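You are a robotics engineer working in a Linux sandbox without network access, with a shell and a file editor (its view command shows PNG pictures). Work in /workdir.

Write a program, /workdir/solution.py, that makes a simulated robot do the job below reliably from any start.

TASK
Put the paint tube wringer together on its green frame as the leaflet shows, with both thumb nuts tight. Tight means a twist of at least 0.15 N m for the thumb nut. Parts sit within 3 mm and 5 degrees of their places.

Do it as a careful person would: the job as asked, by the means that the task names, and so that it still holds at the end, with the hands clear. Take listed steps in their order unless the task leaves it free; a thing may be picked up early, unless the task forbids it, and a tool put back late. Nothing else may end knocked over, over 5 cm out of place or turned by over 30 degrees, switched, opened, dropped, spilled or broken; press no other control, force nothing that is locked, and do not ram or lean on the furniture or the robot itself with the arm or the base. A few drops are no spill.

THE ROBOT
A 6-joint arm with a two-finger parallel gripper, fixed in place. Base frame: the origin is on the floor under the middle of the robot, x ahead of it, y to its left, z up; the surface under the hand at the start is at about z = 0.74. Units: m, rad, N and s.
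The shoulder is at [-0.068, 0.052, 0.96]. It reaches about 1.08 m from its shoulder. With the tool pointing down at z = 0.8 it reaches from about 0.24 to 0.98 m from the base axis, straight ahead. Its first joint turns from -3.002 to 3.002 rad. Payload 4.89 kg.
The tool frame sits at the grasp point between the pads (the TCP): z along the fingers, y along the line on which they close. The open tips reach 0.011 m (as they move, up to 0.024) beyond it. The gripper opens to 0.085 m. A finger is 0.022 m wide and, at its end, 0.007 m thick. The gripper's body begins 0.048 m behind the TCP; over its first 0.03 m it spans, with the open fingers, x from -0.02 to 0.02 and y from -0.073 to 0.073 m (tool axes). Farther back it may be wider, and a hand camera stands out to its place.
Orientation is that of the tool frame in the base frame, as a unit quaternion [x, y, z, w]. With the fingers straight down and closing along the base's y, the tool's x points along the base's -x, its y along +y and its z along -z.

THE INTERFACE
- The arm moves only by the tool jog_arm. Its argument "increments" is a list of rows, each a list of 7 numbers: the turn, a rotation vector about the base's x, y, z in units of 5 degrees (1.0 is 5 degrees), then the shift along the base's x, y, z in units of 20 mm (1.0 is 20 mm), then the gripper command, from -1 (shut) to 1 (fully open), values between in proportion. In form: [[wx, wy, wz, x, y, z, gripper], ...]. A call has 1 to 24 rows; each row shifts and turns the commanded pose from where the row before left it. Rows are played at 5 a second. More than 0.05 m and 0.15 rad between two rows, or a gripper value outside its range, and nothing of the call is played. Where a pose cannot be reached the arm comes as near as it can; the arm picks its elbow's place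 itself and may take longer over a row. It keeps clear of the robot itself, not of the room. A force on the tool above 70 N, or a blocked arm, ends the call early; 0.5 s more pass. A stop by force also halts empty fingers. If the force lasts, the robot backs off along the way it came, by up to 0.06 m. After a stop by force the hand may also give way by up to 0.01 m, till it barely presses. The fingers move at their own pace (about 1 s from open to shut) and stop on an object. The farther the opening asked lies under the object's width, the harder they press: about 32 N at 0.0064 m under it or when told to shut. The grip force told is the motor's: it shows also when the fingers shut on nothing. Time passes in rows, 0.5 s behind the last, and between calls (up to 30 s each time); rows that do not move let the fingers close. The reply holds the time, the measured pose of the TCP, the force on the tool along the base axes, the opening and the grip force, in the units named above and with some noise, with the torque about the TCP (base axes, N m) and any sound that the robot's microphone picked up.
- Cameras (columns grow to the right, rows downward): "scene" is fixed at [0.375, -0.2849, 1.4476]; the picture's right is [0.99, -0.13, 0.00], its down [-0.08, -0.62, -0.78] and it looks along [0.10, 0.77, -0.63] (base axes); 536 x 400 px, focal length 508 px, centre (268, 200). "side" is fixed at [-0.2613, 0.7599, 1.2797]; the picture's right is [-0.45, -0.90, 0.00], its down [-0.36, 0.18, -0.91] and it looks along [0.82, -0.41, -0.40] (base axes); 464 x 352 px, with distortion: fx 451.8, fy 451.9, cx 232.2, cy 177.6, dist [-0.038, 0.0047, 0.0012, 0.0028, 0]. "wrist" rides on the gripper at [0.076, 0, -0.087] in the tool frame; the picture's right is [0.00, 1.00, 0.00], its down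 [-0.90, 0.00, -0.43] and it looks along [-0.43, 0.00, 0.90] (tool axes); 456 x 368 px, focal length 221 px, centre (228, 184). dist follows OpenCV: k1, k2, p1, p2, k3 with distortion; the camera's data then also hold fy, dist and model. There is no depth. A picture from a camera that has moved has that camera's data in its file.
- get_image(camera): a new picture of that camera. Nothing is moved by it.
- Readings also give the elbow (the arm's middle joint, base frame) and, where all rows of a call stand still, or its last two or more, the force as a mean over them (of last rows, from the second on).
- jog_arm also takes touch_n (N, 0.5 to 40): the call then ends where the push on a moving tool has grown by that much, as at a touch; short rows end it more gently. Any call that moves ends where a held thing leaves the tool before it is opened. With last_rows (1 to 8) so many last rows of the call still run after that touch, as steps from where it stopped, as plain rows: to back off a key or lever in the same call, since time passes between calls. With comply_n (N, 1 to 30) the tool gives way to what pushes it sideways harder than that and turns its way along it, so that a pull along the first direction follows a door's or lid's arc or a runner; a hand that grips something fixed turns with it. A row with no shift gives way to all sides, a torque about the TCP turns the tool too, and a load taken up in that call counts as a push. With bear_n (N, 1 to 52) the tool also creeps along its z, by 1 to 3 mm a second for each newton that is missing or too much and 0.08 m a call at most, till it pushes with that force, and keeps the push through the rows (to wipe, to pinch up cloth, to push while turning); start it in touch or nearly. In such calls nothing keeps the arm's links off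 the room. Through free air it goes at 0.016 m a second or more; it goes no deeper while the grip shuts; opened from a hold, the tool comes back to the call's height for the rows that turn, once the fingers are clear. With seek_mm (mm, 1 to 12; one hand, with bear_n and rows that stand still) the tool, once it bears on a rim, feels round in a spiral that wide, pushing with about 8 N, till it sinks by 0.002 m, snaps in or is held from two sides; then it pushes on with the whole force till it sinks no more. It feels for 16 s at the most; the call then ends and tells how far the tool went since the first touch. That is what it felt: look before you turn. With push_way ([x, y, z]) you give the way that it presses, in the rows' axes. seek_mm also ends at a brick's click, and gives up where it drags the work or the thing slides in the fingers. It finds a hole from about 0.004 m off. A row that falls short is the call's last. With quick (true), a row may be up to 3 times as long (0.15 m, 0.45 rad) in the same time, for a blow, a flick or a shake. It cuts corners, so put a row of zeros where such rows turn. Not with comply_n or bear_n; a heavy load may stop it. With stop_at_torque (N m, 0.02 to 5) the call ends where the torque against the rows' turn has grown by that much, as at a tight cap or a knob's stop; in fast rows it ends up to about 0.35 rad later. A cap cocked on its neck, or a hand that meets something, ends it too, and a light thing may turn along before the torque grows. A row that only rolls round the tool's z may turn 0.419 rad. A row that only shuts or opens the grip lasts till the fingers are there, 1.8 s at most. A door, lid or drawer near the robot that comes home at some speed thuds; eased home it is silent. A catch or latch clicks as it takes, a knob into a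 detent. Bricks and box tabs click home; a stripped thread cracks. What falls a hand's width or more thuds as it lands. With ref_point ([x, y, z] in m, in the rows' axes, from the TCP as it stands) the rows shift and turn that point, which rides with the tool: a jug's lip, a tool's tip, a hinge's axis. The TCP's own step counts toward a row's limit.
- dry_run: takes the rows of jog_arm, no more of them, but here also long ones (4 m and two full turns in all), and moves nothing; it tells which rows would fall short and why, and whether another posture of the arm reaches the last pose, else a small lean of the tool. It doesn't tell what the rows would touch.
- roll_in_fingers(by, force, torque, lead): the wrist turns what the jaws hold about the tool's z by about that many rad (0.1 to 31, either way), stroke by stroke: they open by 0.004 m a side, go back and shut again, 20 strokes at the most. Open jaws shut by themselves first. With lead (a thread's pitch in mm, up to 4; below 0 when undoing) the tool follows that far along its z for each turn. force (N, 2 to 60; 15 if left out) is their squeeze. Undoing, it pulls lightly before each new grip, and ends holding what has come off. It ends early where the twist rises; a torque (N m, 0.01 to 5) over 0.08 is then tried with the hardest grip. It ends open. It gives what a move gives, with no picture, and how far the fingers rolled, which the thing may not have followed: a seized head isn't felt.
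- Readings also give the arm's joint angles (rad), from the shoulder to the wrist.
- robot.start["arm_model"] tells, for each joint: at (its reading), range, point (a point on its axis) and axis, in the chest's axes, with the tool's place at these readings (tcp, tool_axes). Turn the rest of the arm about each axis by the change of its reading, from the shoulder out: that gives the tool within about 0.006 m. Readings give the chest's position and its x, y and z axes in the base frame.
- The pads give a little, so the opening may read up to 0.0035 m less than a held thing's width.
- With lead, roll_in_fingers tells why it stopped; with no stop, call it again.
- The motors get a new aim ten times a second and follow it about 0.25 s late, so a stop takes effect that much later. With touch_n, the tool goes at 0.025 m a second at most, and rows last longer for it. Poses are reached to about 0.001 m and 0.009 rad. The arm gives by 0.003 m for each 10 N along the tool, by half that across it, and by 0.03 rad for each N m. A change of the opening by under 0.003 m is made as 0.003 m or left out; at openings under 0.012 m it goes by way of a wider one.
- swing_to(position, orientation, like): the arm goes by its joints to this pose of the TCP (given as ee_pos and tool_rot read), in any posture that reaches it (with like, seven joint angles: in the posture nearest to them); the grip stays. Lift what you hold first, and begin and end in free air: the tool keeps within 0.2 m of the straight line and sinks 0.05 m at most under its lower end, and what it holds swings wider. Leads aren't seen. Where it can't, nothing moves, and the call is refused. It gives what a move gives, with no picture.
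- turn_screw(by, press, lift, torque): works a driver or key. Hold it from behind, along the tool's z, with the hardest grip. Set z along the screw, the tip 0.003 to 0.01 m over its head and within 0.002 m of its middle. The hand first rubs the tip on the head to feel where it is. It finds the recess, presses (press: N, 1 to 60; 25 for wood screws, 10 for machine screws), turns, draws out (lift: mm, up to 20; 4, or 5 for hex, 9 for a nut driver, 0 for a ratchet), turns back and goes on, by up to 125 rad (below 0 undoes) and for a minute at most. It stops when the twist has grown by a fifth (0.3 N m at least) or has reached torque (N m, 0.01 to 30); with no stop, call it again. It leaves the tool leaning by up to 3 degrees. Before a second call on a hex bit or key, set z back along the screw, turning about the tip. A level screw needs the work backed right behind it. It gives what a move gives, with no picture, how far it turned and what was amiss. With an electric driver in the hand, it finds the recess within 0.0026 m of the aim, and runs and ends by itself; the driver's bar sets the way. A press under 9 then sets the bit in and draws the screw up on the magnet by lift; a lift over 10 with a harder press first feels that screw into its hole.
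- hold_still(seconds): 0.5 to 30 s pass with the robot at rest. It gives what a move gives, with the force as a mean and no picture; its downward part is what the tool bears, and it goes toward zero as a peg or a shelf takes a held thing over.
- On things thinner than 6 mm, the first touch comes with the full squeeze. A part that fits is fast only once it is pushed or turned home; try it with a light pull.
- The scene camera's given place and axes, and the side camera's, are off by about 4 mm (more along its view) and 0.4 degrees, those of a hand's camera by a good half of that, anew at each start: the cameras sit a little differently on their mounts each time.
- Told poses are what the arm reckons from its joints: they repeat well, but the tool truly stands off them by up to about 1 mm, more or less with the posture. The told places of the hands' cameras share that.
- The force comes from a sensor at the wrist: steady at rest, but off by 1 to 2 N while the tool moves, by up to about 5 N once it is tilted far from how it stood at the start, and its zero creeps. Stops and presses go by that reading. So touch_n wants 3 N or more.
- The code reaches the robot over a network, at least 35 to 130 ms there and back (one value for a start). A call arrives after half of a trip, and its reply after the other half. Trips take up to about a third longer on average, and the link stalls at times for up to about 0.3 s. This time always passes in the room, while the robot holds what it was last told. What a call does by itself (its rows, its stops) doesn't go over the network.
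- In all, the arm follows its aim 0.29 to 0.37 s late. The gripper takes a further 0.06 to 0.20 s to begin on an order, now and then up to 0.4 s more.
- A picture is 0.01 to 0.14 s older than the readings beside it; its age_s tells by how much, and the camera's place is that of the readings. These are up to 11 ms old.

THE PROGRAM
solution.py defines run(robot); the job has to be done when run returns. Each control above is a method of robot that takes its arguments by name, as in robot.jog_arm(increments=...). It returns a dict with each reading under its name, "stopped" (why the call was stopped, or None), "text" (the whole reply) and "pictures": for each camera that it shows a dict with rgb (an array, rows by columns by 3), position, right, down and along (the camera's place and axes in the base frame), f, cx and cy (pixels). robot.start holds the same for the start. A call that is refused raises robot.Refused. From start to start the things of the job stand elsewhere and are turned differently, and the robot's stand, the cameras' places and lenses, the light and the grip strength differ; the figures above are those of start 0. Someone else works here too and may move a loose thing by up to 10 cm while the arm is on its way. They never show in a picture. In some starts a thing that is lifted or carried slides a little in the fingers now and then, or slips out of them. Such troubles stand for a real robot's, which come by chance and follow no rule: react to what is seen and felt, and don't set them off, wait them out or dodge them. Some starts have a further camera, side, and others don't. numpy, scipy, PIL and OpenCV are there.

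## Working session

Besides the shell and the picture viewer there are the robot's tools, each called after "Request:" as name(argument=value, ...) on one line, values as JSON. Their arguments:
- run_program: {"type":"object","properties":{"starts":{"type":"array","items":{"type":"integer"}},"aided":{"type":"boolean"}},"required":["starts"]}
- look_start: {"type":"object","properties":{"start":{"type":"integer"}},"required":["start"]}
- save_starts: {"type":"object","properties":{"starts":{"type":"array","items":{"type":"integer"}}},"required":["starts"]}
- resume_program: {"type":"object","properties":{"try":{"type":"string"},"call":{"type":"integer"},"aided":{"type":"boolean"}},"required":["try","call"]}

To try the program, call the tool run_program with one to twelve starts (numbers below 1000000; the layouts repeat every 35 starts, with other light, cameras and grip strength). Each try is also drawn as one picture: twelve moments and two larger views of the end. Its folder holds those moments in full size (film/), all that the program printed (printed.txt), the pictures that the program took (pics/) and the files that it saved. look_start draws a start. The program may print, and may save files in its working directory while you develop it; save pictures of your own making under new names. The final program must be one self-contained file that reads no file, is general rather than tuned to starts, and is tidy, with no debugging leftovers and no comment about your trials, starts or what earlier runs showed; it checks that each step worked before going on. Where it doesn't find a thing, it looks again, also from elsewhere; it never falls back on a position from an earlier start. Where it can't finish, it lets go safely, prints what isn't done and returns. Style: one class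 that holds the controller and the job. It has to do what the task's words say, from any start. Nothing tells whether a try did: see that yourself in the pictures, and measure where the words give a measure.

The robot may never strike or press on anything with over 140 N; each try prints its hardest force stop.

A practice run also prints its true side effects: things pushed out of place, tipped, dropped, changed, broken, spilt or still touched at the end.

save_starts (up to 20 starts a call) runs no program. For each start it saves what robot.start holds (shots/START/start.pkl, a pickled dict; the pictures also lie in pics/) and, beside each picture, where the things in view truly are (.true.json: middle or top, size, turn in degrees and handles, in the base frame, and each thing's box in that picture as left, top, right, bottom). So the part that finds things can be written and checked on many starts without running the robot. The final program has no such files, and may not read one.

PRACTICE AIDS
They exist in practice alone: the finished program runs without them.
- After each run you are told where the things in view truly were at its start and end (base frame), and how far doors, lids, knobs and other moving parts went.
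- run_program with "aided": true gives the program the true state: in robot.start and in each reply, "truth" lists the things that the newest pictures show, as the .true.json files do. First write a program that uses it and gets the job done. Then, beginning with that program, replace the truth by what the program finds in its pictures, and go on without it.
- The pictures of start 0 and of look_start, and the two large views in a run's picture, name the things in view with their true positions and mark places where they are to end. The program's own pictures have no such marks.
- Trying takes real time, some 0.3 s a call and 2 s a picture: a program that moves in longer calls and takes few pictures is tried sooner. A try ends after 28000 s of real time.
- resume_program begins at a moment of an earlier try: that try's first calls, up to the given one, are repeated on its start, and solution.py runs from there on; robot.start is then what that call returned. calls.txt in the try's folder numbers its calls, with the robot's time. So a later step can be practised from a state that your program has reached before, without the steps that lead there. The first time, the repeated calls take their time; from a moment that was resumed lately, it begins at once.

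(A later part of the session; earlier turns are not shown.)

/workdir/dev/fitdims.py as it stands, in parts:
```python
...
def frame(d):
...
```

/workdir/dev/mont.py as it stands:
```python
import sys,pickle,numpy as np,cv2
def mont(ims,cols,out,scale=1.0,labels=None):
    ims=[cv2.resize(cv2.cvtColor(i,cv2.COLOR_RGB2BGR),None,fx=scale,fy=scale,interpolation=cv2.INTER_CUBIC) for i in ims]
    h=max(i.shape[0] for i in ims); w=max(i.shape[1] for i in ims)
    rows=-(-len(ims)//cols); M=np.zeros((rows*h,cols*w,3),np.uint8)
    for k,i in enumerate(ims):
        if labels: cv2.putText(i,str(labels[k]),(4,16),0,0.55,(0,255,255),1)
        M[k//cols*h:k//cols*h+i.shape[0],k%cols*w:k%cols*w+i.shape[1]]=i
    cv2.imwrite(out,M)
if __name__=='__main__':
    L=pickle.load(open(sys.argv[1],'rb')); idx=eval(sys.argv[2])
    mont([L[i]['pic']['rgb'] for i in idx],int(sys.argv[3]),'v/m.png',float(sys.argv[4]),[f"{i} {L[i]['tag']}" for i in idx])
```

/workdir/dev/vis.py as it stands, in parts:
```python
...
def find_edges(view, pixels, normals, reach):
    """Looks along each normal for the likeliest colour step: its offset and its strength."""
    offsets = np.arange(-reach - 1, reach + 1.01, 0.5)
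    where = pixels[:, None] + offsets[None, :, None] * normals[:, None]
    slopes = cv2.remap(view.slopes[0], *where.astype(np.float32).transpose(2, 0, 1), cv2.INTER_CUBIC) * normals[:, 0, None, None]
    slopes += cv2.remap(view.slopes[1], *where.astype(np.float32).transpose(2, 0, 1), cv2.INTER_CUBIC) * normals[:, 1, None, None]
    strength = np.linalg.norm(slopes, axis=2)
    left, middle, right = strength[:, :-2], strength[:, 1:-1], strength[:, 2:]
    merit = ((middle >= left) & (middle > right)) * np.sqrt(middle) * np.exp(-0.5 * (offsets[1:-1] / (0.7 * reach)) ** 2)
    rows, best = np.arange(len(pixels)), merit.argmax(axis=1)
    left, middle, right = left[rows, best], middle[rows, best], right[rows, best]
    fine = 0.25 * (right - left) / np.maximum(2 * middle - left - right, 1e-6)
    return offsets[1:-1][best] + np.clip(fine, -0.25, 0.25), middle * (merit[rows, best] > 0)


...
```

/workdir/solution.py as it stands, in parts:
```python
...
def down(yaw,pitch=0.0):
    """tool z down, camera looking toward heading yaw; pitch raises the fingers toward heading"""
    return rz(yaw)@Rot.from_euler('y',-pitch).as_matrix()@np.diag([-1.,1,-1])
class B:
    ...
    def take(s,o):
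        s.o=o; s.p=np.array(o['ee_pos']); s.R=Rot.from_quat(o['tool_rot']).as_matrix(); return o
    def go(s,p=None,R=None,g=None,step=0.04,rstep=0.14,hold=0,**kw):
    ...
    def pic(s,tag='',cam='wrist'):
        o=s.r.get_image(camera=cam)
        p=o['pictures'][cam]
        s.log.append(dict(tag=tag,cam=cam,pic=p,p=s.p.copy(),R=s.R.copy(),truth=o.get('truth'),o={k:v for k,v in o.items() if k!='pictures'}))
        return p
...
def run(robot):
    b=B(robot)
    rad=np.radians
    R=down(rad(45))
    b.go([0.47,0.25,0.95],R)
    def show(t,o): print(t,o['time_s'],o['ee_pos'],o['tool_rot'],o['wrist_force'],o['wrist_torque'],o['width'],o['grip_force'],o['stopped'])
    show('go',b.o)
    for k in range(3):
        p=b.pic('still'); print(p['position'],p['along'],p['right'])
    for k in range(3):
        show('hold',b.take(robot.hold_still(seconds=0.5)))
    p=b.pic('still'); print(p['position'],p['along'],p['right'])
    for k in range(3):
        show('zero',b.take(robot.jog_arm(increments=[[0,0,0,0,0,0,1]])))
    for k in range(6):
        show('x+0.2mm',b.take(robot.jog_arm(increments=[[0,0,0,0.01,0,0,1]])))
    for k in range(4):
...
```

```bash
cd /workdir; mkdir -p src; cat > src/a_geom.py <<'E'
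"""Assembles the paint tube wringer on its frame, guided by the hand camera and by touch."""

from itertools import product
from types import SimpleNamespace

import cv2
import numpy as np
from scipy.spatial import ConvexHull
from scipy.spatial.transform import Rotation

MM = 0.001
DEG = np.pi / 180
TABLE_HEIGHT = 0.74
UP = np.array([0.0, 0.0, 1.0])
FINGERS_DOWN = np.diag([-1.0, 1.0, -1.0])
FULL_OPENING = 85 * MM


# Poses are 4 x 4 matrices.

def pose(position=(0, 0, 0), rotation=None):
    matrix = np.eye(4)
    matrix[:3, 3] = position
    if rotation is not None:
        matrix[:3, :3] = rotation
    return matrix


def turn(vector):
    return Rotation.from_rotvec(np.array(vector, float)).as_matrix()


def turn_vector(rotation):
    return Rotation.from_matrix(rotation).as_rotvec()


def inverse(matrix):
    return pose(-matrix[:3, 3] @ matrix[:3, :3], matrix[:3, :3].T)


def moved(matrix, shift, vector=(0, 0, 0)):
    """The pose shifted, and turned about its own origin, in the outer axes."""
    return pose(matrix[:3, 3] + shift, turn(vector) @ matrix[:3, :3])


def carry(matrix, points):
    return np.asarray(points, float) @ matrix[:3, :3].T + matrix[:3, 3]


def unit(vectors):
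    return vectors / np.maximum(np.linalg.norm(vectors, axis=-1, keepdims=True), 1e-12)


def apart(first, second):
    return np.linalg.norm(first[:3, 3] - second[:3, 3])


def bearing(vector):
    return np.arctan2(vector[1], vector[0])


def wrapped(angle):
    return (angle + np.pi) % (2 * np.pi) - np.pi


def swing(start, end):
    """The shortest rotation vector that takes one direction to another."""
    normal = np.cross(start, end)
    return unit(normal) * np.arctan2(np.linalg.norm(normal), start @ end)


def hand_axes(heading, lean=0.0):
    """Fingers down, leaning towards the heading; the camera trails and looks that way too."""
    return turn(UP * heading) @ turn([0, -lean, 0]) @ FINGERS_DOWN


# A shape has lines (edges to look for), tubes (round walls) and convex solids.

def shape(lines=(), hulls=(), tubes=(), spacing=1.5):
    """Builds a shape in metres from line ends, corner clouds and (start, end, radius) in mm."""
    points, tangents = [np.zeros((0, 3))], [np.zeros((0, 3))]
    for start, end in np.array(lines, float).reshape(-1, 2, 3):
        points.append(dotted(start, end, spacing))
        tangents.append(np.tile(unit(end - start), (len(points[-1]), 1)))
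    corners = [np.array(hull, float) * MM for hull in hulls]
    return SimpleNamespace(
        points=np.vstack(points) * MM, tangents=np.vstack(tangents), corners=corners,
        solids=[np.unique(ConvexHull(c).equations.round(7), axis=0) for c in corners],
        tubes=[(np.array(a) * MM, np.array(b) * MM, radius * MM) for a, b, radius in tubes],
        radius=np.linalg.norm(np.vstack(corners), axis=1).max(), spacing=spacing * MM)


def dotted(start, end, spacing):
    count = max(1, round(np.linalg.norm(end - start) / spacing))
    return start + np.outer((np.arange(count) + 0.5) / count, end - start)


def layer(outline, level, axis=2):
    return np.insert(np.array(outline, float), axis, level, axis=1)


def rim(outline, level, axis=2):
    corners = layer(outline, level, axis)
    return list(zip(corners, np.roll(corners, -1, axis=0)))


def prism(outline, low, high, axis=2):
    return np.vstack([layer(outline, low, axis), layer(outline, high, axis)])


def prism_lines(outline, low, high, axis=2):
    sides = zip(layer(outline, low, axis), layer(outline, high, axis))
    return rim(outline, low, axis) + rim(outline, high, axis) + list(sides)


def oblong(x0, x1, y0, y1):
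    return [(x0, y0), (x1, y0), (x1, y1), (x0, y1)]


def ring(radius, centre=(0, 0), count=32):
    angles = np.arange(count) * 2 * np.pi / count
    return np.c_[np.cos(angles), np.sin(angles)] * radius + centre


def frame_shape():
    """The frame: x runs along the rollers towards the knob, y away from the label."""
    base, stop = oblong(-61.7, 61.7, -44.7, 44.7), oblong(-55.8, -52.5, -19.9, 19.9)
    cheek = [(8.5, 12), (35.9, 12), (27.9, 92), (10.4, 92), (8.5, 89.2)]
    upright = cheek[1:] + [(8.5, 33.8), (-8.5, 33.8)] + [(-y, z) for y, z in cheek[:0:-1]]
    lines = prism_lines(base, 0, 12) + prism_lines(stop, 12, 46.8)
    hulls, tubes = [prism(base, 0, 12), prism(stop, 12, 46.8)], []
    for side in (-1, 1):
        inner, outer, stud = side * 39.15, side * 50.85, (side * 45, side * 18)
        guide = [(inner, 12), (side * 35.3, 12), (side * 35.3, 41.7), (inner, 47.8)]
        tab = oblong(side * 61.7, side * 81.9, -11.8, 11.8)
        lines += prism_lines(upright, inner, outer, 0) + prism_lines(tab, 0, 7.4)
        lines += rim(ring(4.3, (side * 72, 0), 16), 9.8) + rim(ring(2.9, stud, 12), 113.3)
        hulls += [prism(oblong(inner, outer, -9, 9), 12, 33.8), prism(tab, 0, 7.4),
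                  prism(ring(2.9, stud, 8), 92, 113.5)]
        tubes.append(((*stud, 92), (*stud, 112), 2.9))
        for half in (-1, 1):
            lines += prism_lines(guide, half * 8.5, half * 22.2, 1)
            hulls += [prism([(half * y, z) for y, z in cheek], inner, outer, 0),
                      prism(guide, half * 8.5, half * 22.2, 1)]
    return shape(lines, hulls, tubes, spacing=2.0)


def turned_shape(sections, axis, lines=(), spacing=1.5):
    """A round part from its sections (start, end, radius) along one axis."""
    lines, hulls, tubes = list(lines), [], []
    for start, end, radius in sections:
        circle = ring(radius, count=int(8 + 2 * radius))
        lines += rim(circle, start, axis) + rim(circle, end, axis)
        hulls.append(prism(circle, start, end, axis))
        tubes.append((np.eye(3)[axis] * start, np.eye(3)[axis] * end, radius))
    return shape(lines, hulls, tubes, spacing)


def slider_shape(height):
    """An H-shaped block: its flanges face along x and straddle an upright."""
    half = [(9.2, -11.9), (9.2, 11.9), (6.7, 11.9), (6.7, 7.6), (-6.7, 7.6), (-6.7, 11.9)]
    boxes = oblong(-9.2, -6.7, -11.9, 11.9), oblong(6.7, 9.2, -11.9, 11.9), oblong(-9, 9, -7.6, 7.6)
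    return shape(prism_lines(half + [(-x, -y) for x, y in half], -height / 2, height / 2),
                 [prism(box, -height / 2, height / 2) for box in boxes], spacing=1.0)


def plate_shape():
    outline = oblong(-57.7, 57.7, -27.7, 27.7)
    holes = rim(ring(3.7, (45, 18), 20), 4.8) + rim(ring(3.7, (-45, -18), 20), 4.8)
    return shape(prism_lines(outline, -5, 4.8) + holes, [prism(outline, -5, 4.8)], spacing=2.0)


FRAME = frame_shape()
ROLLER_SECTIONS = [(-33.8, 33.8, 13.3), (-50.4, -33.8, 7.9), (33.8, 50.4, 7.9)]
DRIVE_ROLLER = turned_shape(ROLLER_SECTIONS + [(50.4, 71.5, 5), (71.5, 84.5, 20.5)], 0, spacing=2.0)
UPPER_ROLLER = turned_shape(ROLLER_SECTIONS, 0, spacing=2.0)
SPACER, BLOCK, PLATE = slider_shape(12), slider_shape(14), plate_shape()
NUT = turned_shape([(-2.5, 7.8, 12.8), (-8, -2.5, 8)], 2, rim(ring(3, count=16), 7.8))


def tip_reach(opening):
    """How far the finger tips stand beyond the tool's centre at an opening."""
    return np.sqrt((57.5 * MM) ** 2 - (opening / 2 - 5.7 * MM) ** 2) - 33 * MM


def finger_shape(opening):
    """The pads and the linkage behind them, in the tool's axes."""
    gap, tip = opening / 2 / MM, tip_reach(opening) / MM
    pad = [(gap, tip + 0.3), (gap + 7.5, tip + 0.3), (gap + 7.5, tip - 38), (gap, tip - 38)]
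    back = [(gap + 7, tip - 15), (gap + 15, tip - 22), (gap + 16, tip - 38), (gap + 7, tip - 38)]
    link = [(gap, tip - 38), (gap + 30, tip - 40), (74, -80), (4, -80)]
    hulls = [prism(oblong(-30, 30, -45, 45), -100, -62)]
    for side in (-1, 1):
        for outline, half in ((pad, 11.3), (back, 9), (link, 21)):
            hulls.append(prism([(side * y, z) for y, z in outline], -half, half, 0))
    return shape(hulls=hulls)


def hand_balls(opening):
    """Balls (x, y, z, radius) that fill the fingers, the hand, its camera and the wrist."""
    gap, tip = opening / 2 / MM, tip_reach(opening) / MM
    balls = [(x, gap + 3.5, tip - depth, 3.5) for x in (-8, 0, 8) for depth in (3, 9, 16, 24, 32)]
    for x in (-1, 1):
        balls += [(4 * x, gap + 8, tip - 25, 6), (4 * x, gap + 11, tip - 35, 8)]
        for share in (0, 0.33, 0.67, 1):
            balls += [(14 * x, gap + 7.5 + share * (5.7 - gap), (tip - 44.5) * (1 - share) - 77.5 * share, 6),
                      (6 * x, gap + 25 + share * (36 - gap), (tip - 51) * (1 - share) - 78 * share, 10)]
    balls += [(0, 30, -80, 22)]
    balls += [(x, -y, z, radius) for x, y, z, radius in balls]
    balls += [(0, 0, -82, 24), (0, 0, -110, 42), (82, 0, -100, 27), (58, 0, -128, 20)]
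    balls += [(0, 0, -z, 55) for z in (145, 190, 235, 280)]
    return np.array(balls) * MM


def distance_to(model, points):
    """A lower bound of the distance from each point to a shape; below zero inside."""
    return np.min([(points @ planes[:, :3].T + planes[:, 3]).max(axis=1) for planes in model.solids], axis=0)


def hidden(points, eye, model):
    """Tells for each point whether the shape lies between it and the eye."""
    rays = eye - points
    result = np.zeros(len(points), bool)
    for planes in model.solids:
        height = points @ planes[:, :3].T + planes[:, 3] + 0.15 * MM
        rate = rays @ planes[:, :3].T
        cut = -height / np.where(np.abs(rate) < 1e-9, 1e-9, rate)
        enter = np.where(rate <= -1e-9, cut, 0).max(axis=1, initial=0)
        leave = np.where(rate > -1e-9, cut, 1).min(axis=1, initial=1)
        result |= enter < leave
    return result


def outline_points(model, eye):
    """Points and tangents of the edges and round walls of a shape, as seen from the eye."""
    points, tangents = [model.points], [model.tangents]
    for start, end, radius in model.tubes:
        axis = unit(end - start)
        out = (eye - start) - axis * ((eye - start) @ axis)
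        cosine = radius / max(np.linalg.norm(out), 1e-9)
        for side in (-1, 1) if cosine < 0.9 else ():
            across = side * np.sqrt(1 - cosine ** 2) * np.cross(axis, unit(out))
            points.append(dotted(start, end, model.spacing) + radius * (cosine * unit(out) + across))
            tangents.append(np.tile(axis, (len(points[-1]), 1)))
    return np.vstack(points), np.vstack(tangents)


E
cat > src/b_view.py <<'E'
# A view is a picture with its camera's pose. "Things" are pairs of a shape and its pose.

def make_view(picture):
    image = picture["rgb"].astype(np.float32)
    smooth = cv2.GaussianBlur(np.sqrt(image + 8) * 20, (0, 0), 0.6)
    axes = np.array([picture["right"], picture["down"], picture["along"]]).T
    return SimpleNamespace(
        image=image, f=picture["f"], centre=np.array([picture["cx"], picture["cy"]]) - 0.5,
        camera=pose(picture["position"], Rotation.from_matrix(axes).as_matrix()),
        slopes=[cv2.Sobel(smooth, -1, *order, scale=1 / 8) for order in ((1, 0), (0, 1))],
        blind=np.zeros(image.shape[:2], bool))


def project(view, points):
    seen = carry(inverse(view.camera), points)
    return seen[..., :2] / np.maximum(seen[..., 2:], 0.005) * view.f + view.centre


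def on_level(view, pixels, level):
    """Where the rays through pixels meet a level plane."""
    flat = (np.asarray(pixels, float) - view.centre) / view.f
    rays = np.concatenate([flat, np.ones_like(flat[..., :1])], axis=-1) @ view.camera[:3, :3].T
    return view.camera[:3, 3] + rays * (level - view.camera[2, 3]) / np.minimum(rays[..., 2:], -0.02)


def in_picture(view, pixels, margin=0):
    """Tells for each pixel whether it lies in the picture and clear of the hand."""
    height, width = view.blind.shape
    inside = np.all((pixels >= margin) & (pixels < (width - 1 - margin, height - 1 - margin)), axis=1)
    columns, rows = pixels[inside].round().astype(int).T
    inside[inside] = ~view.blind[rows, columns]
    return inside


def silhouette(view, things, grow=0):
    mask = np.zeros(view.blind.shape, np.uint8)
    for model, placing in things:
        for corners in model.corners:
            pixels = np.clip(project(view, carry(placing, corners)), -3000, 3000)
            cv2.fillConvexPoly(mask, cv2.convexHull((pixels * 8).round().astype(np.int32)), 1, shift=3)
    return cv2.dilate(mask, np.ones((2 * grow + 1,) * 2, np.uint8)) > 0


def visible_edges(view, model, placing, others=()):
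    """The edge points of a shape that a view shows, with their pixels and pixel normals."""
    eye = view.camera[:3, 3]
    own_eye = carry(inverse(placing), eye)
    own, tangents = outline_points(model, own_eye)
    points = carry(placing, own)
    pixels = project(view, points)
    along = project(view, carry(placing, own + 0.1 * MM * tangents)) - pixels
    keep = in_picture(view, pixels, 4)
    keep &= np.linalg.norm(along, axis=1) * np.linalg.norm(points - eye, axis=1) > 0.03 * MM * view.f
    keep[keep] = ~hidden(own[keep], own_eye, model)
    for other, where in others:
        back = inverse(where)
        keep[keep] = ~hidden(carry(back, points[keep]), carry(back, eye), other)
    along = unit(along[keep])
    return points[keep], pixels[keep], np.c_[-along[:, 1], along[:, 0]]


def find_edges(view, pixels, normals, reach):
    """Looks along each normal for the likeliest colour step: its offset and its strength."""
    offsets = np.arange(-np.ceil(2 * reach) - 1, np.ceil(2 * reach) + 2) / 2
    where = (pixels[:, None] + offsets[:, None] * normals[:, None]).astype(np.float32)
    across = sum(cv2.remap(slope, where, None, cv2.INTER_CUBIC) * normals[:, k, None, None]
                 for k, slope in enumerate(view.slopes))
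    strength = np.linalg.norm(across, axis=2)
    left, middle, right = strength[:, :-2], strength[:, 1:-1], strength[:, 2:]
    merit = (middle >= left) * (middle > right) * np.sqrt(middle) * np.exp(-(offsets[1:-1] / reach) ** 2)
    best = np.arange(len(pixels)), merit.argmax(axis=1)
    fine = 0.25 * (right - left)[best] / np.maximum((2 * middle - left - right)[best], 1e-6)
    return offsets[1:-1][best[1]] + np.clip(fine, -0.25, 0.25), middle[best] * (merit[best] > 0)


def edge_equations(view, model, placing, others, reach):
    """How the edges in a view answer to steps of the shape and of the camera, and their misses."""
    points, pixels, normals = visible_edges(view, model, placing, others)
    if not len(points):
        return np.zeros((0, 12)), np.zeros(0), np.zeros(0)
    misses, strength = find_edges(view, pixels, normals, reach)
    seen = carry(inverse(view.camera), points)
    rate = np.c_[normals, -(normals * seen[:, :2]).sum(axis=1) / seen[:, 2]] * view.f / seen[:, 2:]
    outer = rate @ view.camera[:3, :3].T
    rows = np.c_[outer, np.cross(points - placing[:3, 3], outer), -rate, -np.cross(seen, rate)]
    return rows, misses, np.clip((strength - 2.5) / 8, 0, 1)


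def refine(views, model, placing, play, axes=np.eye(3), others=(), reaches=(3, 2, 1.5, 1.2),
           camera_play=(0, 0)):
    """Fits a shape to the edges in the views, and with camera_play the camera's mount too.

    play is the doubt in the shape's place (3 in mm) and turn (3 in degrees) along the axes.
    The result has the pose, the mount's change and the share of the edges that were found.
    """
    doubt = np.r_[play, np.repeat(camera_play, 3)] * np.tile(np.repeat([MM, DEG], 3), 2)
    scale = np.kron(np.diag([1, 1, 0, 0]), axes) + np.diag(np.repeat([0, 1], 6))
    scale, total, mount = scale * doubt, np.zeros(12), np.eye(4)
    for reach in reaches:
        shifted = [SimpleNamespace(**{**vars(view), "camera": view.camera @ mount}) for view in views]
        rows, misses, trust = map(np.concatenate, zip(
            *(edge_equations(view, model, placing, others, reach) for view in shifted)))
        rows, step = rows @ scale, np.zeros(12)
        for softness in (1.0, 0.6, 0.4, 0.3, 0.3):
            weights = trust / (1 + ((misses - rows @ step) / (softness * reach)) ** 2) ** 2
            step = np.linalg.solve((rows.T * weights) @ rows + np.eye(12), (rows.T * weights) @ misses - total)
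        total, change = total + step, scale @ step
        placing, mount = moved(placing, change[:3], change[3:6]), mount @ pose(change[6:9], turn(change[9:]))
    found = trust * (np.abs(misses - rows @ step) < 0.7)
    return SimpleNamespace(pose=placing, mount=mount, share=found.sum() / max(len(found), 20), count=len(found))


def ramp(values, low, high):
    return np.clip((values - low) / (high - low), 0, 1)


def colour_maps(view):
    """How well each pixel suits each material, from 0 to 1, judged against the table's colour."""
    if not hasattr(view, "colours"):
        logs = np.log(cv2.GaussianBlur(view.image, (0, 0), 0.7) + 6)
        warm, yellow, light = logs[..., 0] - logs[..., 1], logs[..., 1] - logs[..., 2], logs[..., 1]
        view.colours = {"green": ramp(warm, 0.0, -0.2) * ramp(yellow, -0.08, 0.0)}
    return view.colours


def blobs(mask, least):
    """The pixels (column, row) of each patch of the mask that has at least so many."""
    count, labels, stats, _ = cv2.connectedComponentsWithStats(mask.astype(np.uint8))
    return [np.argwhere(labels == k)[:, ::-1] for k in range(1, count) if stats[k, cv2.CC_STAT_AREA] >= least]


def patch_area(view, pixels, level):
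    """The area that a patch of pixels shows to the camera, if it lies at this level."""
    seen = carry(inverse(view.camera), on_level(view, pixels.mean(axis=0), level))
    return len(pixels) * (seen[2] / view.f) ** 2 * seen[2] / np.linalg.norm(seen)


def search(view, model, colour, placings, reach, others=()):
    """Slides each of the poses over the picture by up to reach pixels; gives (score, pose), best first."""
    suits = np.pad(np.where(view.blind | silhouette(view, others), np.nan, colour), reach, constant_values=np.nan)
    results = []
    for placing in placings:
        inside = silhouette(view, [(model, placing)]).astype(np.uint8)
        around = cv2.dilate(inside, np.ones((7, 7), np.uint8))
        x, y, width, height = cv2.boundingRect(around)
        if not inside.any():
            continue
        crop = suits[y:y + height + 2 * reach, x:x + width + 2 * reach]
        known, crop = np.float32(~np.isnan(crop)), np.float32(np.nan_to_num(crop))
        score = 0
        for sign, mask in ((1, inside), (-1, around - inside)):
            mask = np.float32(mask[y:y + height, x:x + width])
            seen = np.maximum(cv2.matchTemplate(known, mask, cv2.TM_CCORR), 0.3 * mask.sum() + 1)
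            score = score + sign * cv2.matchTemplate(crop, mask, cv2.TM_CCORR) / seen
        _, best, _, at = cv2.minMaxLoc(score)
        pixel = project(view, placing[:3, 3]) + at - reach
        results.append((best, pose(on_level(view, pixel, placing[2, 3]), placing[:3, :3])))
    return sorted(results, key=lambda result: -result[0])


E
cat > src/c_ctrl.py <<'E'
class Wringer:
    """Drives the arm and puts the wringer together."""

    def __init__(self, robot):
        self.robot = robot
        self.note(robot.start)
        self.aim = self.tool
        self.opening = FULL_OPENING
        self.told_mount = inverse(self.tool) @ make_view(robot.start["pictures"]["wrist"]).camera
        self.mount = self.told_mount
        self.arm = self.measure_arm(robot.start)
        self.table = TABLE_HEIGHT
        self.frame = None
        self.fixtures = []
        self.fitted = []
        self.loose = []
        self.held = None

    # The arm

    @staticmethod
    def measure_arm(start):
        model = start["arm_model"]
        points, axes = np.array(model["point"]), np.array(model["axis"])
        links = np.diff(points[[1, 3, 4]], axis=0)
        last = np.array(model["tcp"]) - points[5]
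        return SimpleNamespace(
            shoulder=points[0] + start["chest position"], offset=(points[5] - points[0]) @ axes[1],
            span=np.linalg.norm(np.cross(links, axes[1]), axis=1).sum(),
            wrist=abs(last @ axes[5]), hand=last @ axes[6], roll_limit=model["range"][6][1])

    def posture(self, tool):
        """How much stretch the arm has to spare at a tool pose, and its last joint's angle."""
        arm = self.arm
        wrist = tool[:3, 3] - arm.hand * tool[:3, 2] - arm.shoulder
        swivel = bearing(wrist) - np.arcsin(min(1.0, arm.offset / np.hypot(*wrist[:2])))
        side = np.array([-np.sin(swivel), np.cos(swivel), 0])
        ahead = unit(np.cross(tool[:3, 2], side))
        stretch = np.linalg.norm(wrist - arm.wrist * ahead - arm.offset * side)
        return arm.span - stretch, np.arctan2(ahead @ tool[:3, 1], -ahead @ tool[:3, 0])

    def reachable(self, tool, spare=6 * MM):
        stretch, roll = self.posture(tool)
        return spare <= stretch < 0.55 and abs(roll) < self.arm.roll_limit - 0.12

    def pulled_in(self, tool):
        """The pose, drawn towards the shoulder as far as the arm needs."""
        inwards = unit((self.arm.shoulder - tool[:3, 3]) * (1, 1, 0))
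        for _ in range(3):
            tool = moved(tool, inwards * max(0.0, 4 * MM - self.posture(tool)[0]))
        return tool

    def note(self, reply):
        self.reply = reply
        self.tool = pose(reply["ee_pos"], Rotation.from_quat(reply["tool_rot"]).as_matrix())
        self.width = reply["width"]

    def follow(self, poses, rest=0, **options):
        """Plays one row for each pose and then rest still ones; tells whether all were played."""
        poses = list(poses)
        poses += [poses[-1] if poses else self.aim] * rest
        grip = float(np.clip(2 * self.opening / FULL_OPENING - 1, -1, 1))
        while poses:
            chunk, poses = [self.aim] + poses[:24], poses[24:]
            rows = [np.r_[turn_vector(new[:3, :3] @ old[:3, :3].T) / (5 * DEG),
                          (new[:3, 3] - old[:3, 3]) / (20 * MM), grip].tolist()
                    for old, new in zip(chunk, chunk[1:])]
            self.note(self.robot.jog_arm(increments=rows, **options))
            self.aim = chunk[-1]
            if self.reply["stopped"] or apart(self.tool, self.aim) > 10 * MM:
                self.aim = self.tool
                return False
        return True

    def between(self, start, goal, step=35 * MM):
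        """Poses on the straight way to the goal; the wrist turns the way that its joint allows."""
        lean = swing(start[:3, 2], goal[:3, 2])
        roll = turn_vector((turn(lean) @ start[:3, :3]).T @ goal[:3, :3])[2]
        joint = self.posture(goal)[1] - self.posture(start)[1]
        roll += 2 * np.pi * round((joint - roll) / (2 * np.pi))
        count = int(np.ceil(max(apart(start, goal) / step, np.hypot(roll, np.linalg.norm(lean)) / 0.14, 0.5)))
        return [pose(start[:3, 3] + share * (goal[:3, 3] - start[:3, 3]),
                     turn(share * lean) @ start[:3, :3] @ turn(UP * share * roll))
                for share in np.arange(1, count + 1) / count]

    def obstacles(self, but=None):
        return self.fixtures + [(part.kind.shape, part.pose) for part in self.fitted + self.loose if part is not but]

    def clearance(self, tool, opening, things):
        """The least gap that the hand and what it holds leave to the things."""
        balls = hand_balls(opening)
        if self.held:
            points = carry(self.held.pose, self.held.kind.shape.points[::3])
            balls = np.vstack([balls, np.c_[points, np.zeros(len(points))]])
        centres, gap = carry(tool, balls[:, :3]), 0.1
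        for model, placing in things:
            near = np.linalg.norm(centres - placing[:3, 3], axis=1) < model.radius + balls[:, 3] + 0.03
            if near.any():
                gaps = distance_to(model, carry(inverse(placing), centres[near])) - balls[near, 3]
                gap = min(gap, gaps.min())
        return gap

    def travel(self, goal, rest=3):
        """Goes to the goal through free air, by the lowest way that clears everything."""
        things = self.obstacles()
        opening = self.width if self.held else max(self.width, self.opening)
        enough = min(20 * MM, *(self.clearance(end, opening, things) - 2 * MM for end in (self.aim, goal)))
        lowest = self.table + (0.075 if apart(self.aim, goal) > 0.03 else 0)
        for level in lowest + np.arange(0, 0.2, 0.03):
            tops = [self.pulled_in(moved(end, UP * max(0.0, level - end[2, 3]))) for end in (self.aim, goal)]
            across = [self.pulled_in(tool) for tool in self.between(*tops, step=30 * MM)]
            if all(self.clearance(tool, opening, things) >= enough for tool in across):
                break
        way = [self.aim]
        for tool in tops[:1] + across + [goal]:
            way += self.between(way[-1], tool) if not np.allclose(way[-1], tool) else []
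        return self.follow(way[1:], rest)

    # Seeing

    def look(self):
        view = make_view(self.robot.get_image(camera="wrist")["pictures"]["wrist"])
        view.tool = pose(self.tool[:3, 3], view.camera[:3, :3] @ self.told_mount[:3, :3].T)
        view.camera = view.tool @ self.mount
        view.blind = silhouette(view, [(finger_shape(self.width), view.tool)], grow=2)
        return view

    def vantage(self, target, distance, heading, slope):
        """The tool pose at which the camera looks at the target, by slope degrees off straight down."""
        axes = hand_axes(heading, slope * DEG - np.arccos(self.mount[2, 2]))
        camera = np.asarray(target) - distance * axes @ self.mount[:3, 2]
        return pose(camera - axes @ self.mount[:3, 3], axes)

    def look_at(self, target, distance, heading=None, slope=10, lowest=0.065):
        """Takes a picture of the target from the nearest vantage that the arm can take."""
        if heading is None:
            heading = bearing(target - self.arm.shoulder)
        options = product((0, 0.03, 0.07), range(-150, 181, 15), range(0, 56, 5))
        things = self.obstacles()
        for back, aside, steep in sorted(options, key=lambda o: 600 * o[0] + 0.4 * abs(o[1]) + abs(o[2] - slope)):
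            tool = self.vantage(target, distance + back, heading + aside * DEG, steep)
            if (tool[2, 3] > self.table + lowest and self.reachable(tool)
                    and self.clearance(tool, FULL_OPENING, things) > 15 * MM):
                self.travel(tool)
                return self.look()
        return None

    # The frame

    def green_places(self, view):
        """Where a view shows green things as large as the frame, the largest first."""
        level = self.table + 0.03
        patches = sorted(blobs((colour_maps(view)["green"] > 0.5) & ~view.blind, 100), key=len, reverse=True)
        places = [on_level(view, patch.mean(axis=0), level) for patch in patches
                  if 0.005 < patch_area(view, patch, level) < 0.03]
        return [place for place in places if 0.3 < np.hypot(*place[:2]) < 1.15]

    def match_frame(self, view):
        for place in self.green_places(view)[:3]:
            placings = [pose((*place[:2], self.table), turn(UP * yaw * DEG)) for yaw in range(0, 180, 6)]
            for _ in range(2):
                score, best = search(view, FRAME, colour_maps(view)["green"], placings, 25)[0]
                placings = [moved(best, 0, UP * yaw * DEG) for yaw in range(-12, 13, 3)]
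            fit = refine([view], FRAME, best, (9, 9, 3, 0, 0, 5))
            print("frame match", round(score, 2), round(fit.share, 2))
            if score > 0.55 and fit.share > 0.25:
                return fit.pose
        return None

    def frame_leads(self):
        """Places worth a look for the frame: green things in sight, then all round the arm."""
        for picture in self.robot.start["pictures"].values():
            yield from self.green_places(make_view(picture))[:2]
        for aside in (0, 30, -30, 60, -60, 90, -90):
            angle = np.clip(bearing(self.robot.start["ee_pos"]) + aside * DEG, -2.5, 2.5)
            yield np.array([0.8 * np.cos(angle), 0.8 * np.sin(angle), self.table])

    def find_frame(self):
        for lead in self.frame_leads():
            view = self.look_at(lead, 0.42, slope=20, lowest=0.31)
            self.frame = self.match_frame(view) if view else None
            if self.frame is not None:
                self.fixtures = [(FRAME, self.frame)]
                return view
        raise RuntimeError("the green frame wasn't found")

    def face_frame(self, views):
        """Turns the frame's pose so that its label is where the views show it."""
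        label = layer(list(product(range(-24, 25, 3), (-37, -35, -33))), 12) * MM
        options, brightness = [self.frame, moved(self.frame, 0, UP * np.pi)], []
        for placing in options:
            shades = []
            for view in views:
                pixels = project(view, carry(placing, label))
                shown = in_picture(view, pixels) & ~hidden(label, carry(inverse(placing), view.camera[:3, 3]), FRAME)
                columns, rows = pixels[shown].round().astype(int).T
                shades += list(1 - colour_maps(view)["green"][rows, columns])
            brightness.append(np.mean(shades) if shades else 0.5)
        print("label", np.round(brightness, 2))
        self.frame = options[int(np.argmax(brightness))]

    def calibrate(self):
        """Looks at the frame from several sides and fits both its pose and the camera's mount."""
        middle = carry(self.frame, UP * 0.06)
        outward = bearing(middle - self.arm.shoulder)
        stations = ((0, 45, 0.2), (-60, 30, 0.2), (-130, 5, 0.21), (0, 5, 0.27), (60, 30, 0.2), (115, 5, 0.21))
        views = [self.look_at(middle, distance, outward + aside * DEG, slope, lowest=0.15)
                 for aside, slope, distance in stations]
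        views = [view for view in views if view]
        self.face_frame(views)
        fit = refine(views, FRAME, self.frame, (9, 9, 2, 0, 0, 3), camera_play=(3, 0.3),
                     reaches=(6, 5, 4, 3, 2, 1.5, 1.2, 1.2))
        self.frame, self.mount, self.table = fit.pose, self.mount @ fit.mount, fit.pose[2, 3]
        self.fixtures[0] = (FRAME, self.frame)
        print("frame", np.round(self.frame[:3, 3] / MM, 1), round(bearing(self.frame[:, 0]) / DEG, 2), "share", round(fit.share, 2),
              "mount", np.round(self.mount[:3, 3] / MM, 2), np.round(turn_vector(fit.mount[:3, :3]) / DEG, 2))

E
cat > src/y_survey.py <<'E'

def run(robot):
    job = Wringer(robot)
    job.find_frame()
    job.calibrate()
    for x, y in ((0.25, 0.08), (0.25, -0.15), (0, -0.15), (-0.25, -0.15), (-0.25, 0.08), (0, 0.1)):
        job.look_at(carry(job.frame, (x, y, 0)), 0.3, bearing(job.frame[:, 1]), 15, lowest=0.15)
    robot.extra.update(frame=job.frame, mount=job.mount, told=job.told_mount)
E
cat > src/z_dev.py <<'E'


_run = run


def run(robot):
    import builtins, pickle, time, traceback

    class Recorder:
        def __init__(self):
            self.start, self.Refused, self.log, self.extra = robot.start, robot.Refused, [], {}

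        def __getattr__(self, name):
            def call(**kw):
                reply = getattr(robot, name)(**kw)
                self.log.append((name, kw, reply))
                return reply
            return call
    rec = Recorder()
    np.set_printoptions(suppress=True, linewidth=200)
    out = open('notes.txt', 'w')
    def quiet(*a, **k):
        builtins.print('[%d]' % len(rec.log), *a, file=out, flush=True)
    globals()['print'] = quiet
    try:
        _run(rec)
    except Exception:
        quiet(traceback.format_exc())
        raise
    finally:
        quiet('cpu', round(time.process_time()))
        pickle.dump(dict(start=robot.start, log=rec.log, extra=rec.extra), open('rec.pkl', 'wb'))
E
cat src/a_geom.py src/b_view.py src/c_ctrl.py src/y_survey.py src/z_dev.py > solution.py; python3 - <<'E'
import pickle,numpy as np,solution as S
F=pickle.load(open('dev/frames.pkl','rb'))
class R: pass
for s in range(35):
    r=R(); r.start=pickle.load(open(f'shots/{s}/start.pkl','rb')); j=S.Wringer(r)
    P=j.green_places(S.make_view(r.start['pictures']['scene']))
    print(s,[round(np.linalg.norm(p[:2]-F[s][:2,3]),2) for p in P],round(j.posture(j.tool)[1]-r.start['joint angles'][6],3),end=' | ')
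print(j.arm)
E
```

```text
0 [np.float64(0.0)] 0.001 | 1 [np.float64(0.0)] -0.0 | 2 [np.float64(0.0)] 0.001 | 3 [np.float64(0.01)] 0.001 | 4 [np.float64(0.01)] -0.0 | 5 [np.float64(0.01)] 0.0 | 6 [np.float64(0.0), np.float64(0.25)] -0.0 | 7 [np.float64(0.01)] -0.002 | 8 [np.float64(0.01), np.float64(0.21)] 0.001 | 9 [np.float64(0.0)] 0.001 | 10 [np.float64(0.0), np.float64(1.22)] -0.0 | 11 [np.float64(0.01), np.float64(0.2)] -0.0 | 12 [np.float64(0.0), np.float64(0.21)] 0.001 | 13 [np.float64(0.48), np.float64(0.0), np.float64(0.14)] 0.0 | 14 [np.float64(0.0), np.float64(0.28)] 0.0 | 15 [np.float64(0.01)] 0.0 | 16 [np.float64(0.0)] -0.001 | 17 [np.float64(0.0)] 0.001 | 18 [np.float64(0.0)] -0.0 | 19 [np.float64(0.0)] 0.001 | 20 [np.float64(0.0)] -0.001 | 21 [np.float64(0.01)] 0.001 | 22 [np.float64(0.0), np.float64(0.19)] -0.001 | 23 [np.float64(0.57), np.float64(0.0), np.float64(0.21)] 0.001 | 24 [np.float64(0.0)] -0.002 | 25 [np.float64(0.0)] -0.0 | 26 [np.float64(0.0)] 0.002 | 27 [np.float64(0.0), np.float64(0.24)] -0.001 | 28 [np.float64(0.01)] 0.0 | 29 [np.float64(0.0), np.float64(0.14)] -0.001 | 30 [np.float64(0.32), np.float64(0.0)] -0.001 | 31 [np.float64(0.0), np.float64(0.2)] -0.0 | 32 [np.float64(0.0), np.float64(0.22)] -0.001 | 33 [np.float64(0.0), np.float64(0.2)] 0.001 | 34 [np.float64(0.0), np.float64(0.19)] 0.002 | namespace(shoulder=array([ 6.000e-02, -2.000e-04,  9.599e-01]), offset=np.float64(0.13405175999999996), span=np.float64(0.8169883676626585), wrist=np.float64(0.09994997), hand=np.float64(0.24199129999999996), roll_limit=3.05433)
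```

Request:
run_program(starts=[0,27], aided=true)

```text
start 0: the program ran to its end; ended at 47 s after 26 calls; force stops 0; side effects: none; picture: runs/007_start0/film.png
truly, at the start (base frame, m): drive roller middle [0.588, 0.182, 0.757], turned 142.0 degrees; upper roller middle [0.468, 0.379, 0.753], turned 164.0 degrees; brass spacer middle [0.578, 0.332, 0.746], turned -65.0 degrees; pressure block middle [0.679, 0.527, 0.747], turned 119.0 degrees; brass spacer middle [0.724, 0.487, 0.746], turned 143.0 degrees; pressure block middle [0.351, 0.534, 0.747], turned -35.0 degrees; bridge plate middle [0.517, 0.571, 0.745], turned -137.0 degrees; thumb nut middle [0.381, 0.33, 0.748], turned 84.0 degrees; thumb nut middle [0.612, 0.571, 0.748], turned 122.0 degrees; teal colour block middle [0.272, 0.668, 0.748], turned -39.0 degrees; knurled knob middle [0.187, 0.739, 0.748], turned -45.0 degrees
truly, at the end (base frame, m): drive roller middle [0.588, 0.182, 0.757], turned 142.0 degrees; upper roller middle [0.468, 0.379, 0.753], turned 164.0 degrees; brass spacer middle [0.578, 0.332, 0.746], turned -65.0 degrees; pressure block middle [0.679, 0.527, 0.747], turned 119.0 degrees; brass spacer middle [0.724, 0.487, 0.746], turned 143.0 degrees; pressure block middle [0.351, 0.534, 0.747], turned -35.0 degrees; bridge plate middle [0.517, 0.571, 0.745], turned -137.0 degrees; thumb nut middle [0.381, 0.33, 0.748], turned 84.0 degrees; thumb nut middle [0.612, 0.571, 0.748], turned 122.0 degrees; leaflet middle [0.857, 0.629, 0.873], turned -53.0 degrees; roller rest middle [0.778, 0.297, 0.753], turned -45.0 degrees

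start 27: the program ran to its end; ended at 45 s after 26 calls; force stops 0; side effects: none; picture: runs/007_start27/film.png
truly, at the start (base frame, m): drive roller middle [0.486, 0.477, 0.757], turned -27.0 degrees; upper roller middle [0.736, 0.372, 0.754], turned -31.0 degrees; brass spacer middle [0.484, 0.668, 0.746], turned -121.0 degrees; pressure block middle [0.682, 0.724, 0.747], turned -139.0 degrees; brass spacer middle [0.799, 0.547, 0.746], turned 178.0 degrees; pressure block middle [0.754, 0.512, 0.747], turned -3.0 degrees; bridge plate middle [0.651, 0.377, 0.745], turned 142.0 degrees; thumb nut middle [0.656, 0.529, 0.748], turned 104.0 degrees; thumb nut middle [0.606, 0.734, 0.748], turned 160.0 degrees
truly, at the end (base frame, m): drive roller middle [0.486, 0.477, 0.757], turned -27.0 degrees; upper roller middle [0.736, 0.372, 0.754], turned -31.0 degrees; brass spacer middle [0.484, 0.668, 0.746], turned -121.0 degrees; pressure block middle [0.682, 0.724, 0.747], turned -139.0 degrees; brass spacer middle [0.799, 0.547, 0.746], turned 178.0 degrees; pressure block middle [0.754, 0.512, 0.747], turned -3.0 degrees; bridge plate middle [0.651, 0.377, 0.745], turned 142.0 degrees; thumb nut middle [0.656, 0.529, 0.748], turned 104.0 degrees; thumb nut middle [0.606, 0.734, 0.748], turned 160.0 degrees; leaflet middle [0.849, 0.835, 0.873], turned -44.0 degrees; roller rest middle [0.822, 0.394, 0.753], turned -68.0 degrees
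```

```bash
cd /workdir; cat runs/007_start*/notes.txt; cat > dev/rec.py <<'E'
import pickle,glob,sys,numpy as np
sys.path.insert(0,'/workdir/dev'); sys.path.insert(0,'/workdir')
from mont import mont
np.set_printoptions(suppress=True,precision=2,linewidth=200)
def load(run): return pickle.load(open(f'/workdir/runs/{run}/rec.pkl','rb'))
def pics(rec): return [(i+1,r['pictures']['wrist']) for i,(n,k,r) in enumerate(rec['log']) if n=='get_image' and 'wrist' in r['pictures']]
if __name__=='__main__':
    P=pics(load(sys.argv[1])); sel=eval(sys.argv[2]) if len(sys.argv)>2 else None
    if sel: P=[p for p in P if p[0] in sel]
    crop=eval(sys.argv[5]) if len(sys.argv)>5 else (0,0,456,368)
    mont([p['rgb'][crop[1]:crop[3],crop[0]:crop[2]].copy() for _,p in P],int(sys.argv[3]) if len(sys.argv)>3 else 4,'/workdir/v/m.png',float(sys.argv[4]) if len(sys.argv)>4 else 0.8,[i for i,_ in P])
E
python3 dev/rec.py 007_start27 None 5 0.75
```

```text
[2] frame match 0.79 0.75
[14] label [0.   0.93]
[14] frame [643.4 445.5 740. ] -44.98 share 0.79 mount [ 78.46   0.8  -88.31] [-0.19  0.02  0.01]
[26] cpu 2
[2] frame match 0.82 0.81
[14] label [0.   0.99]
[14] frame [678.4 622.8 740.6] -44.91 share 0.8 mount [ 75.92  -0.53 -84.39] [-0.13  0.14 -0.03]
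[26] cpu 2
```

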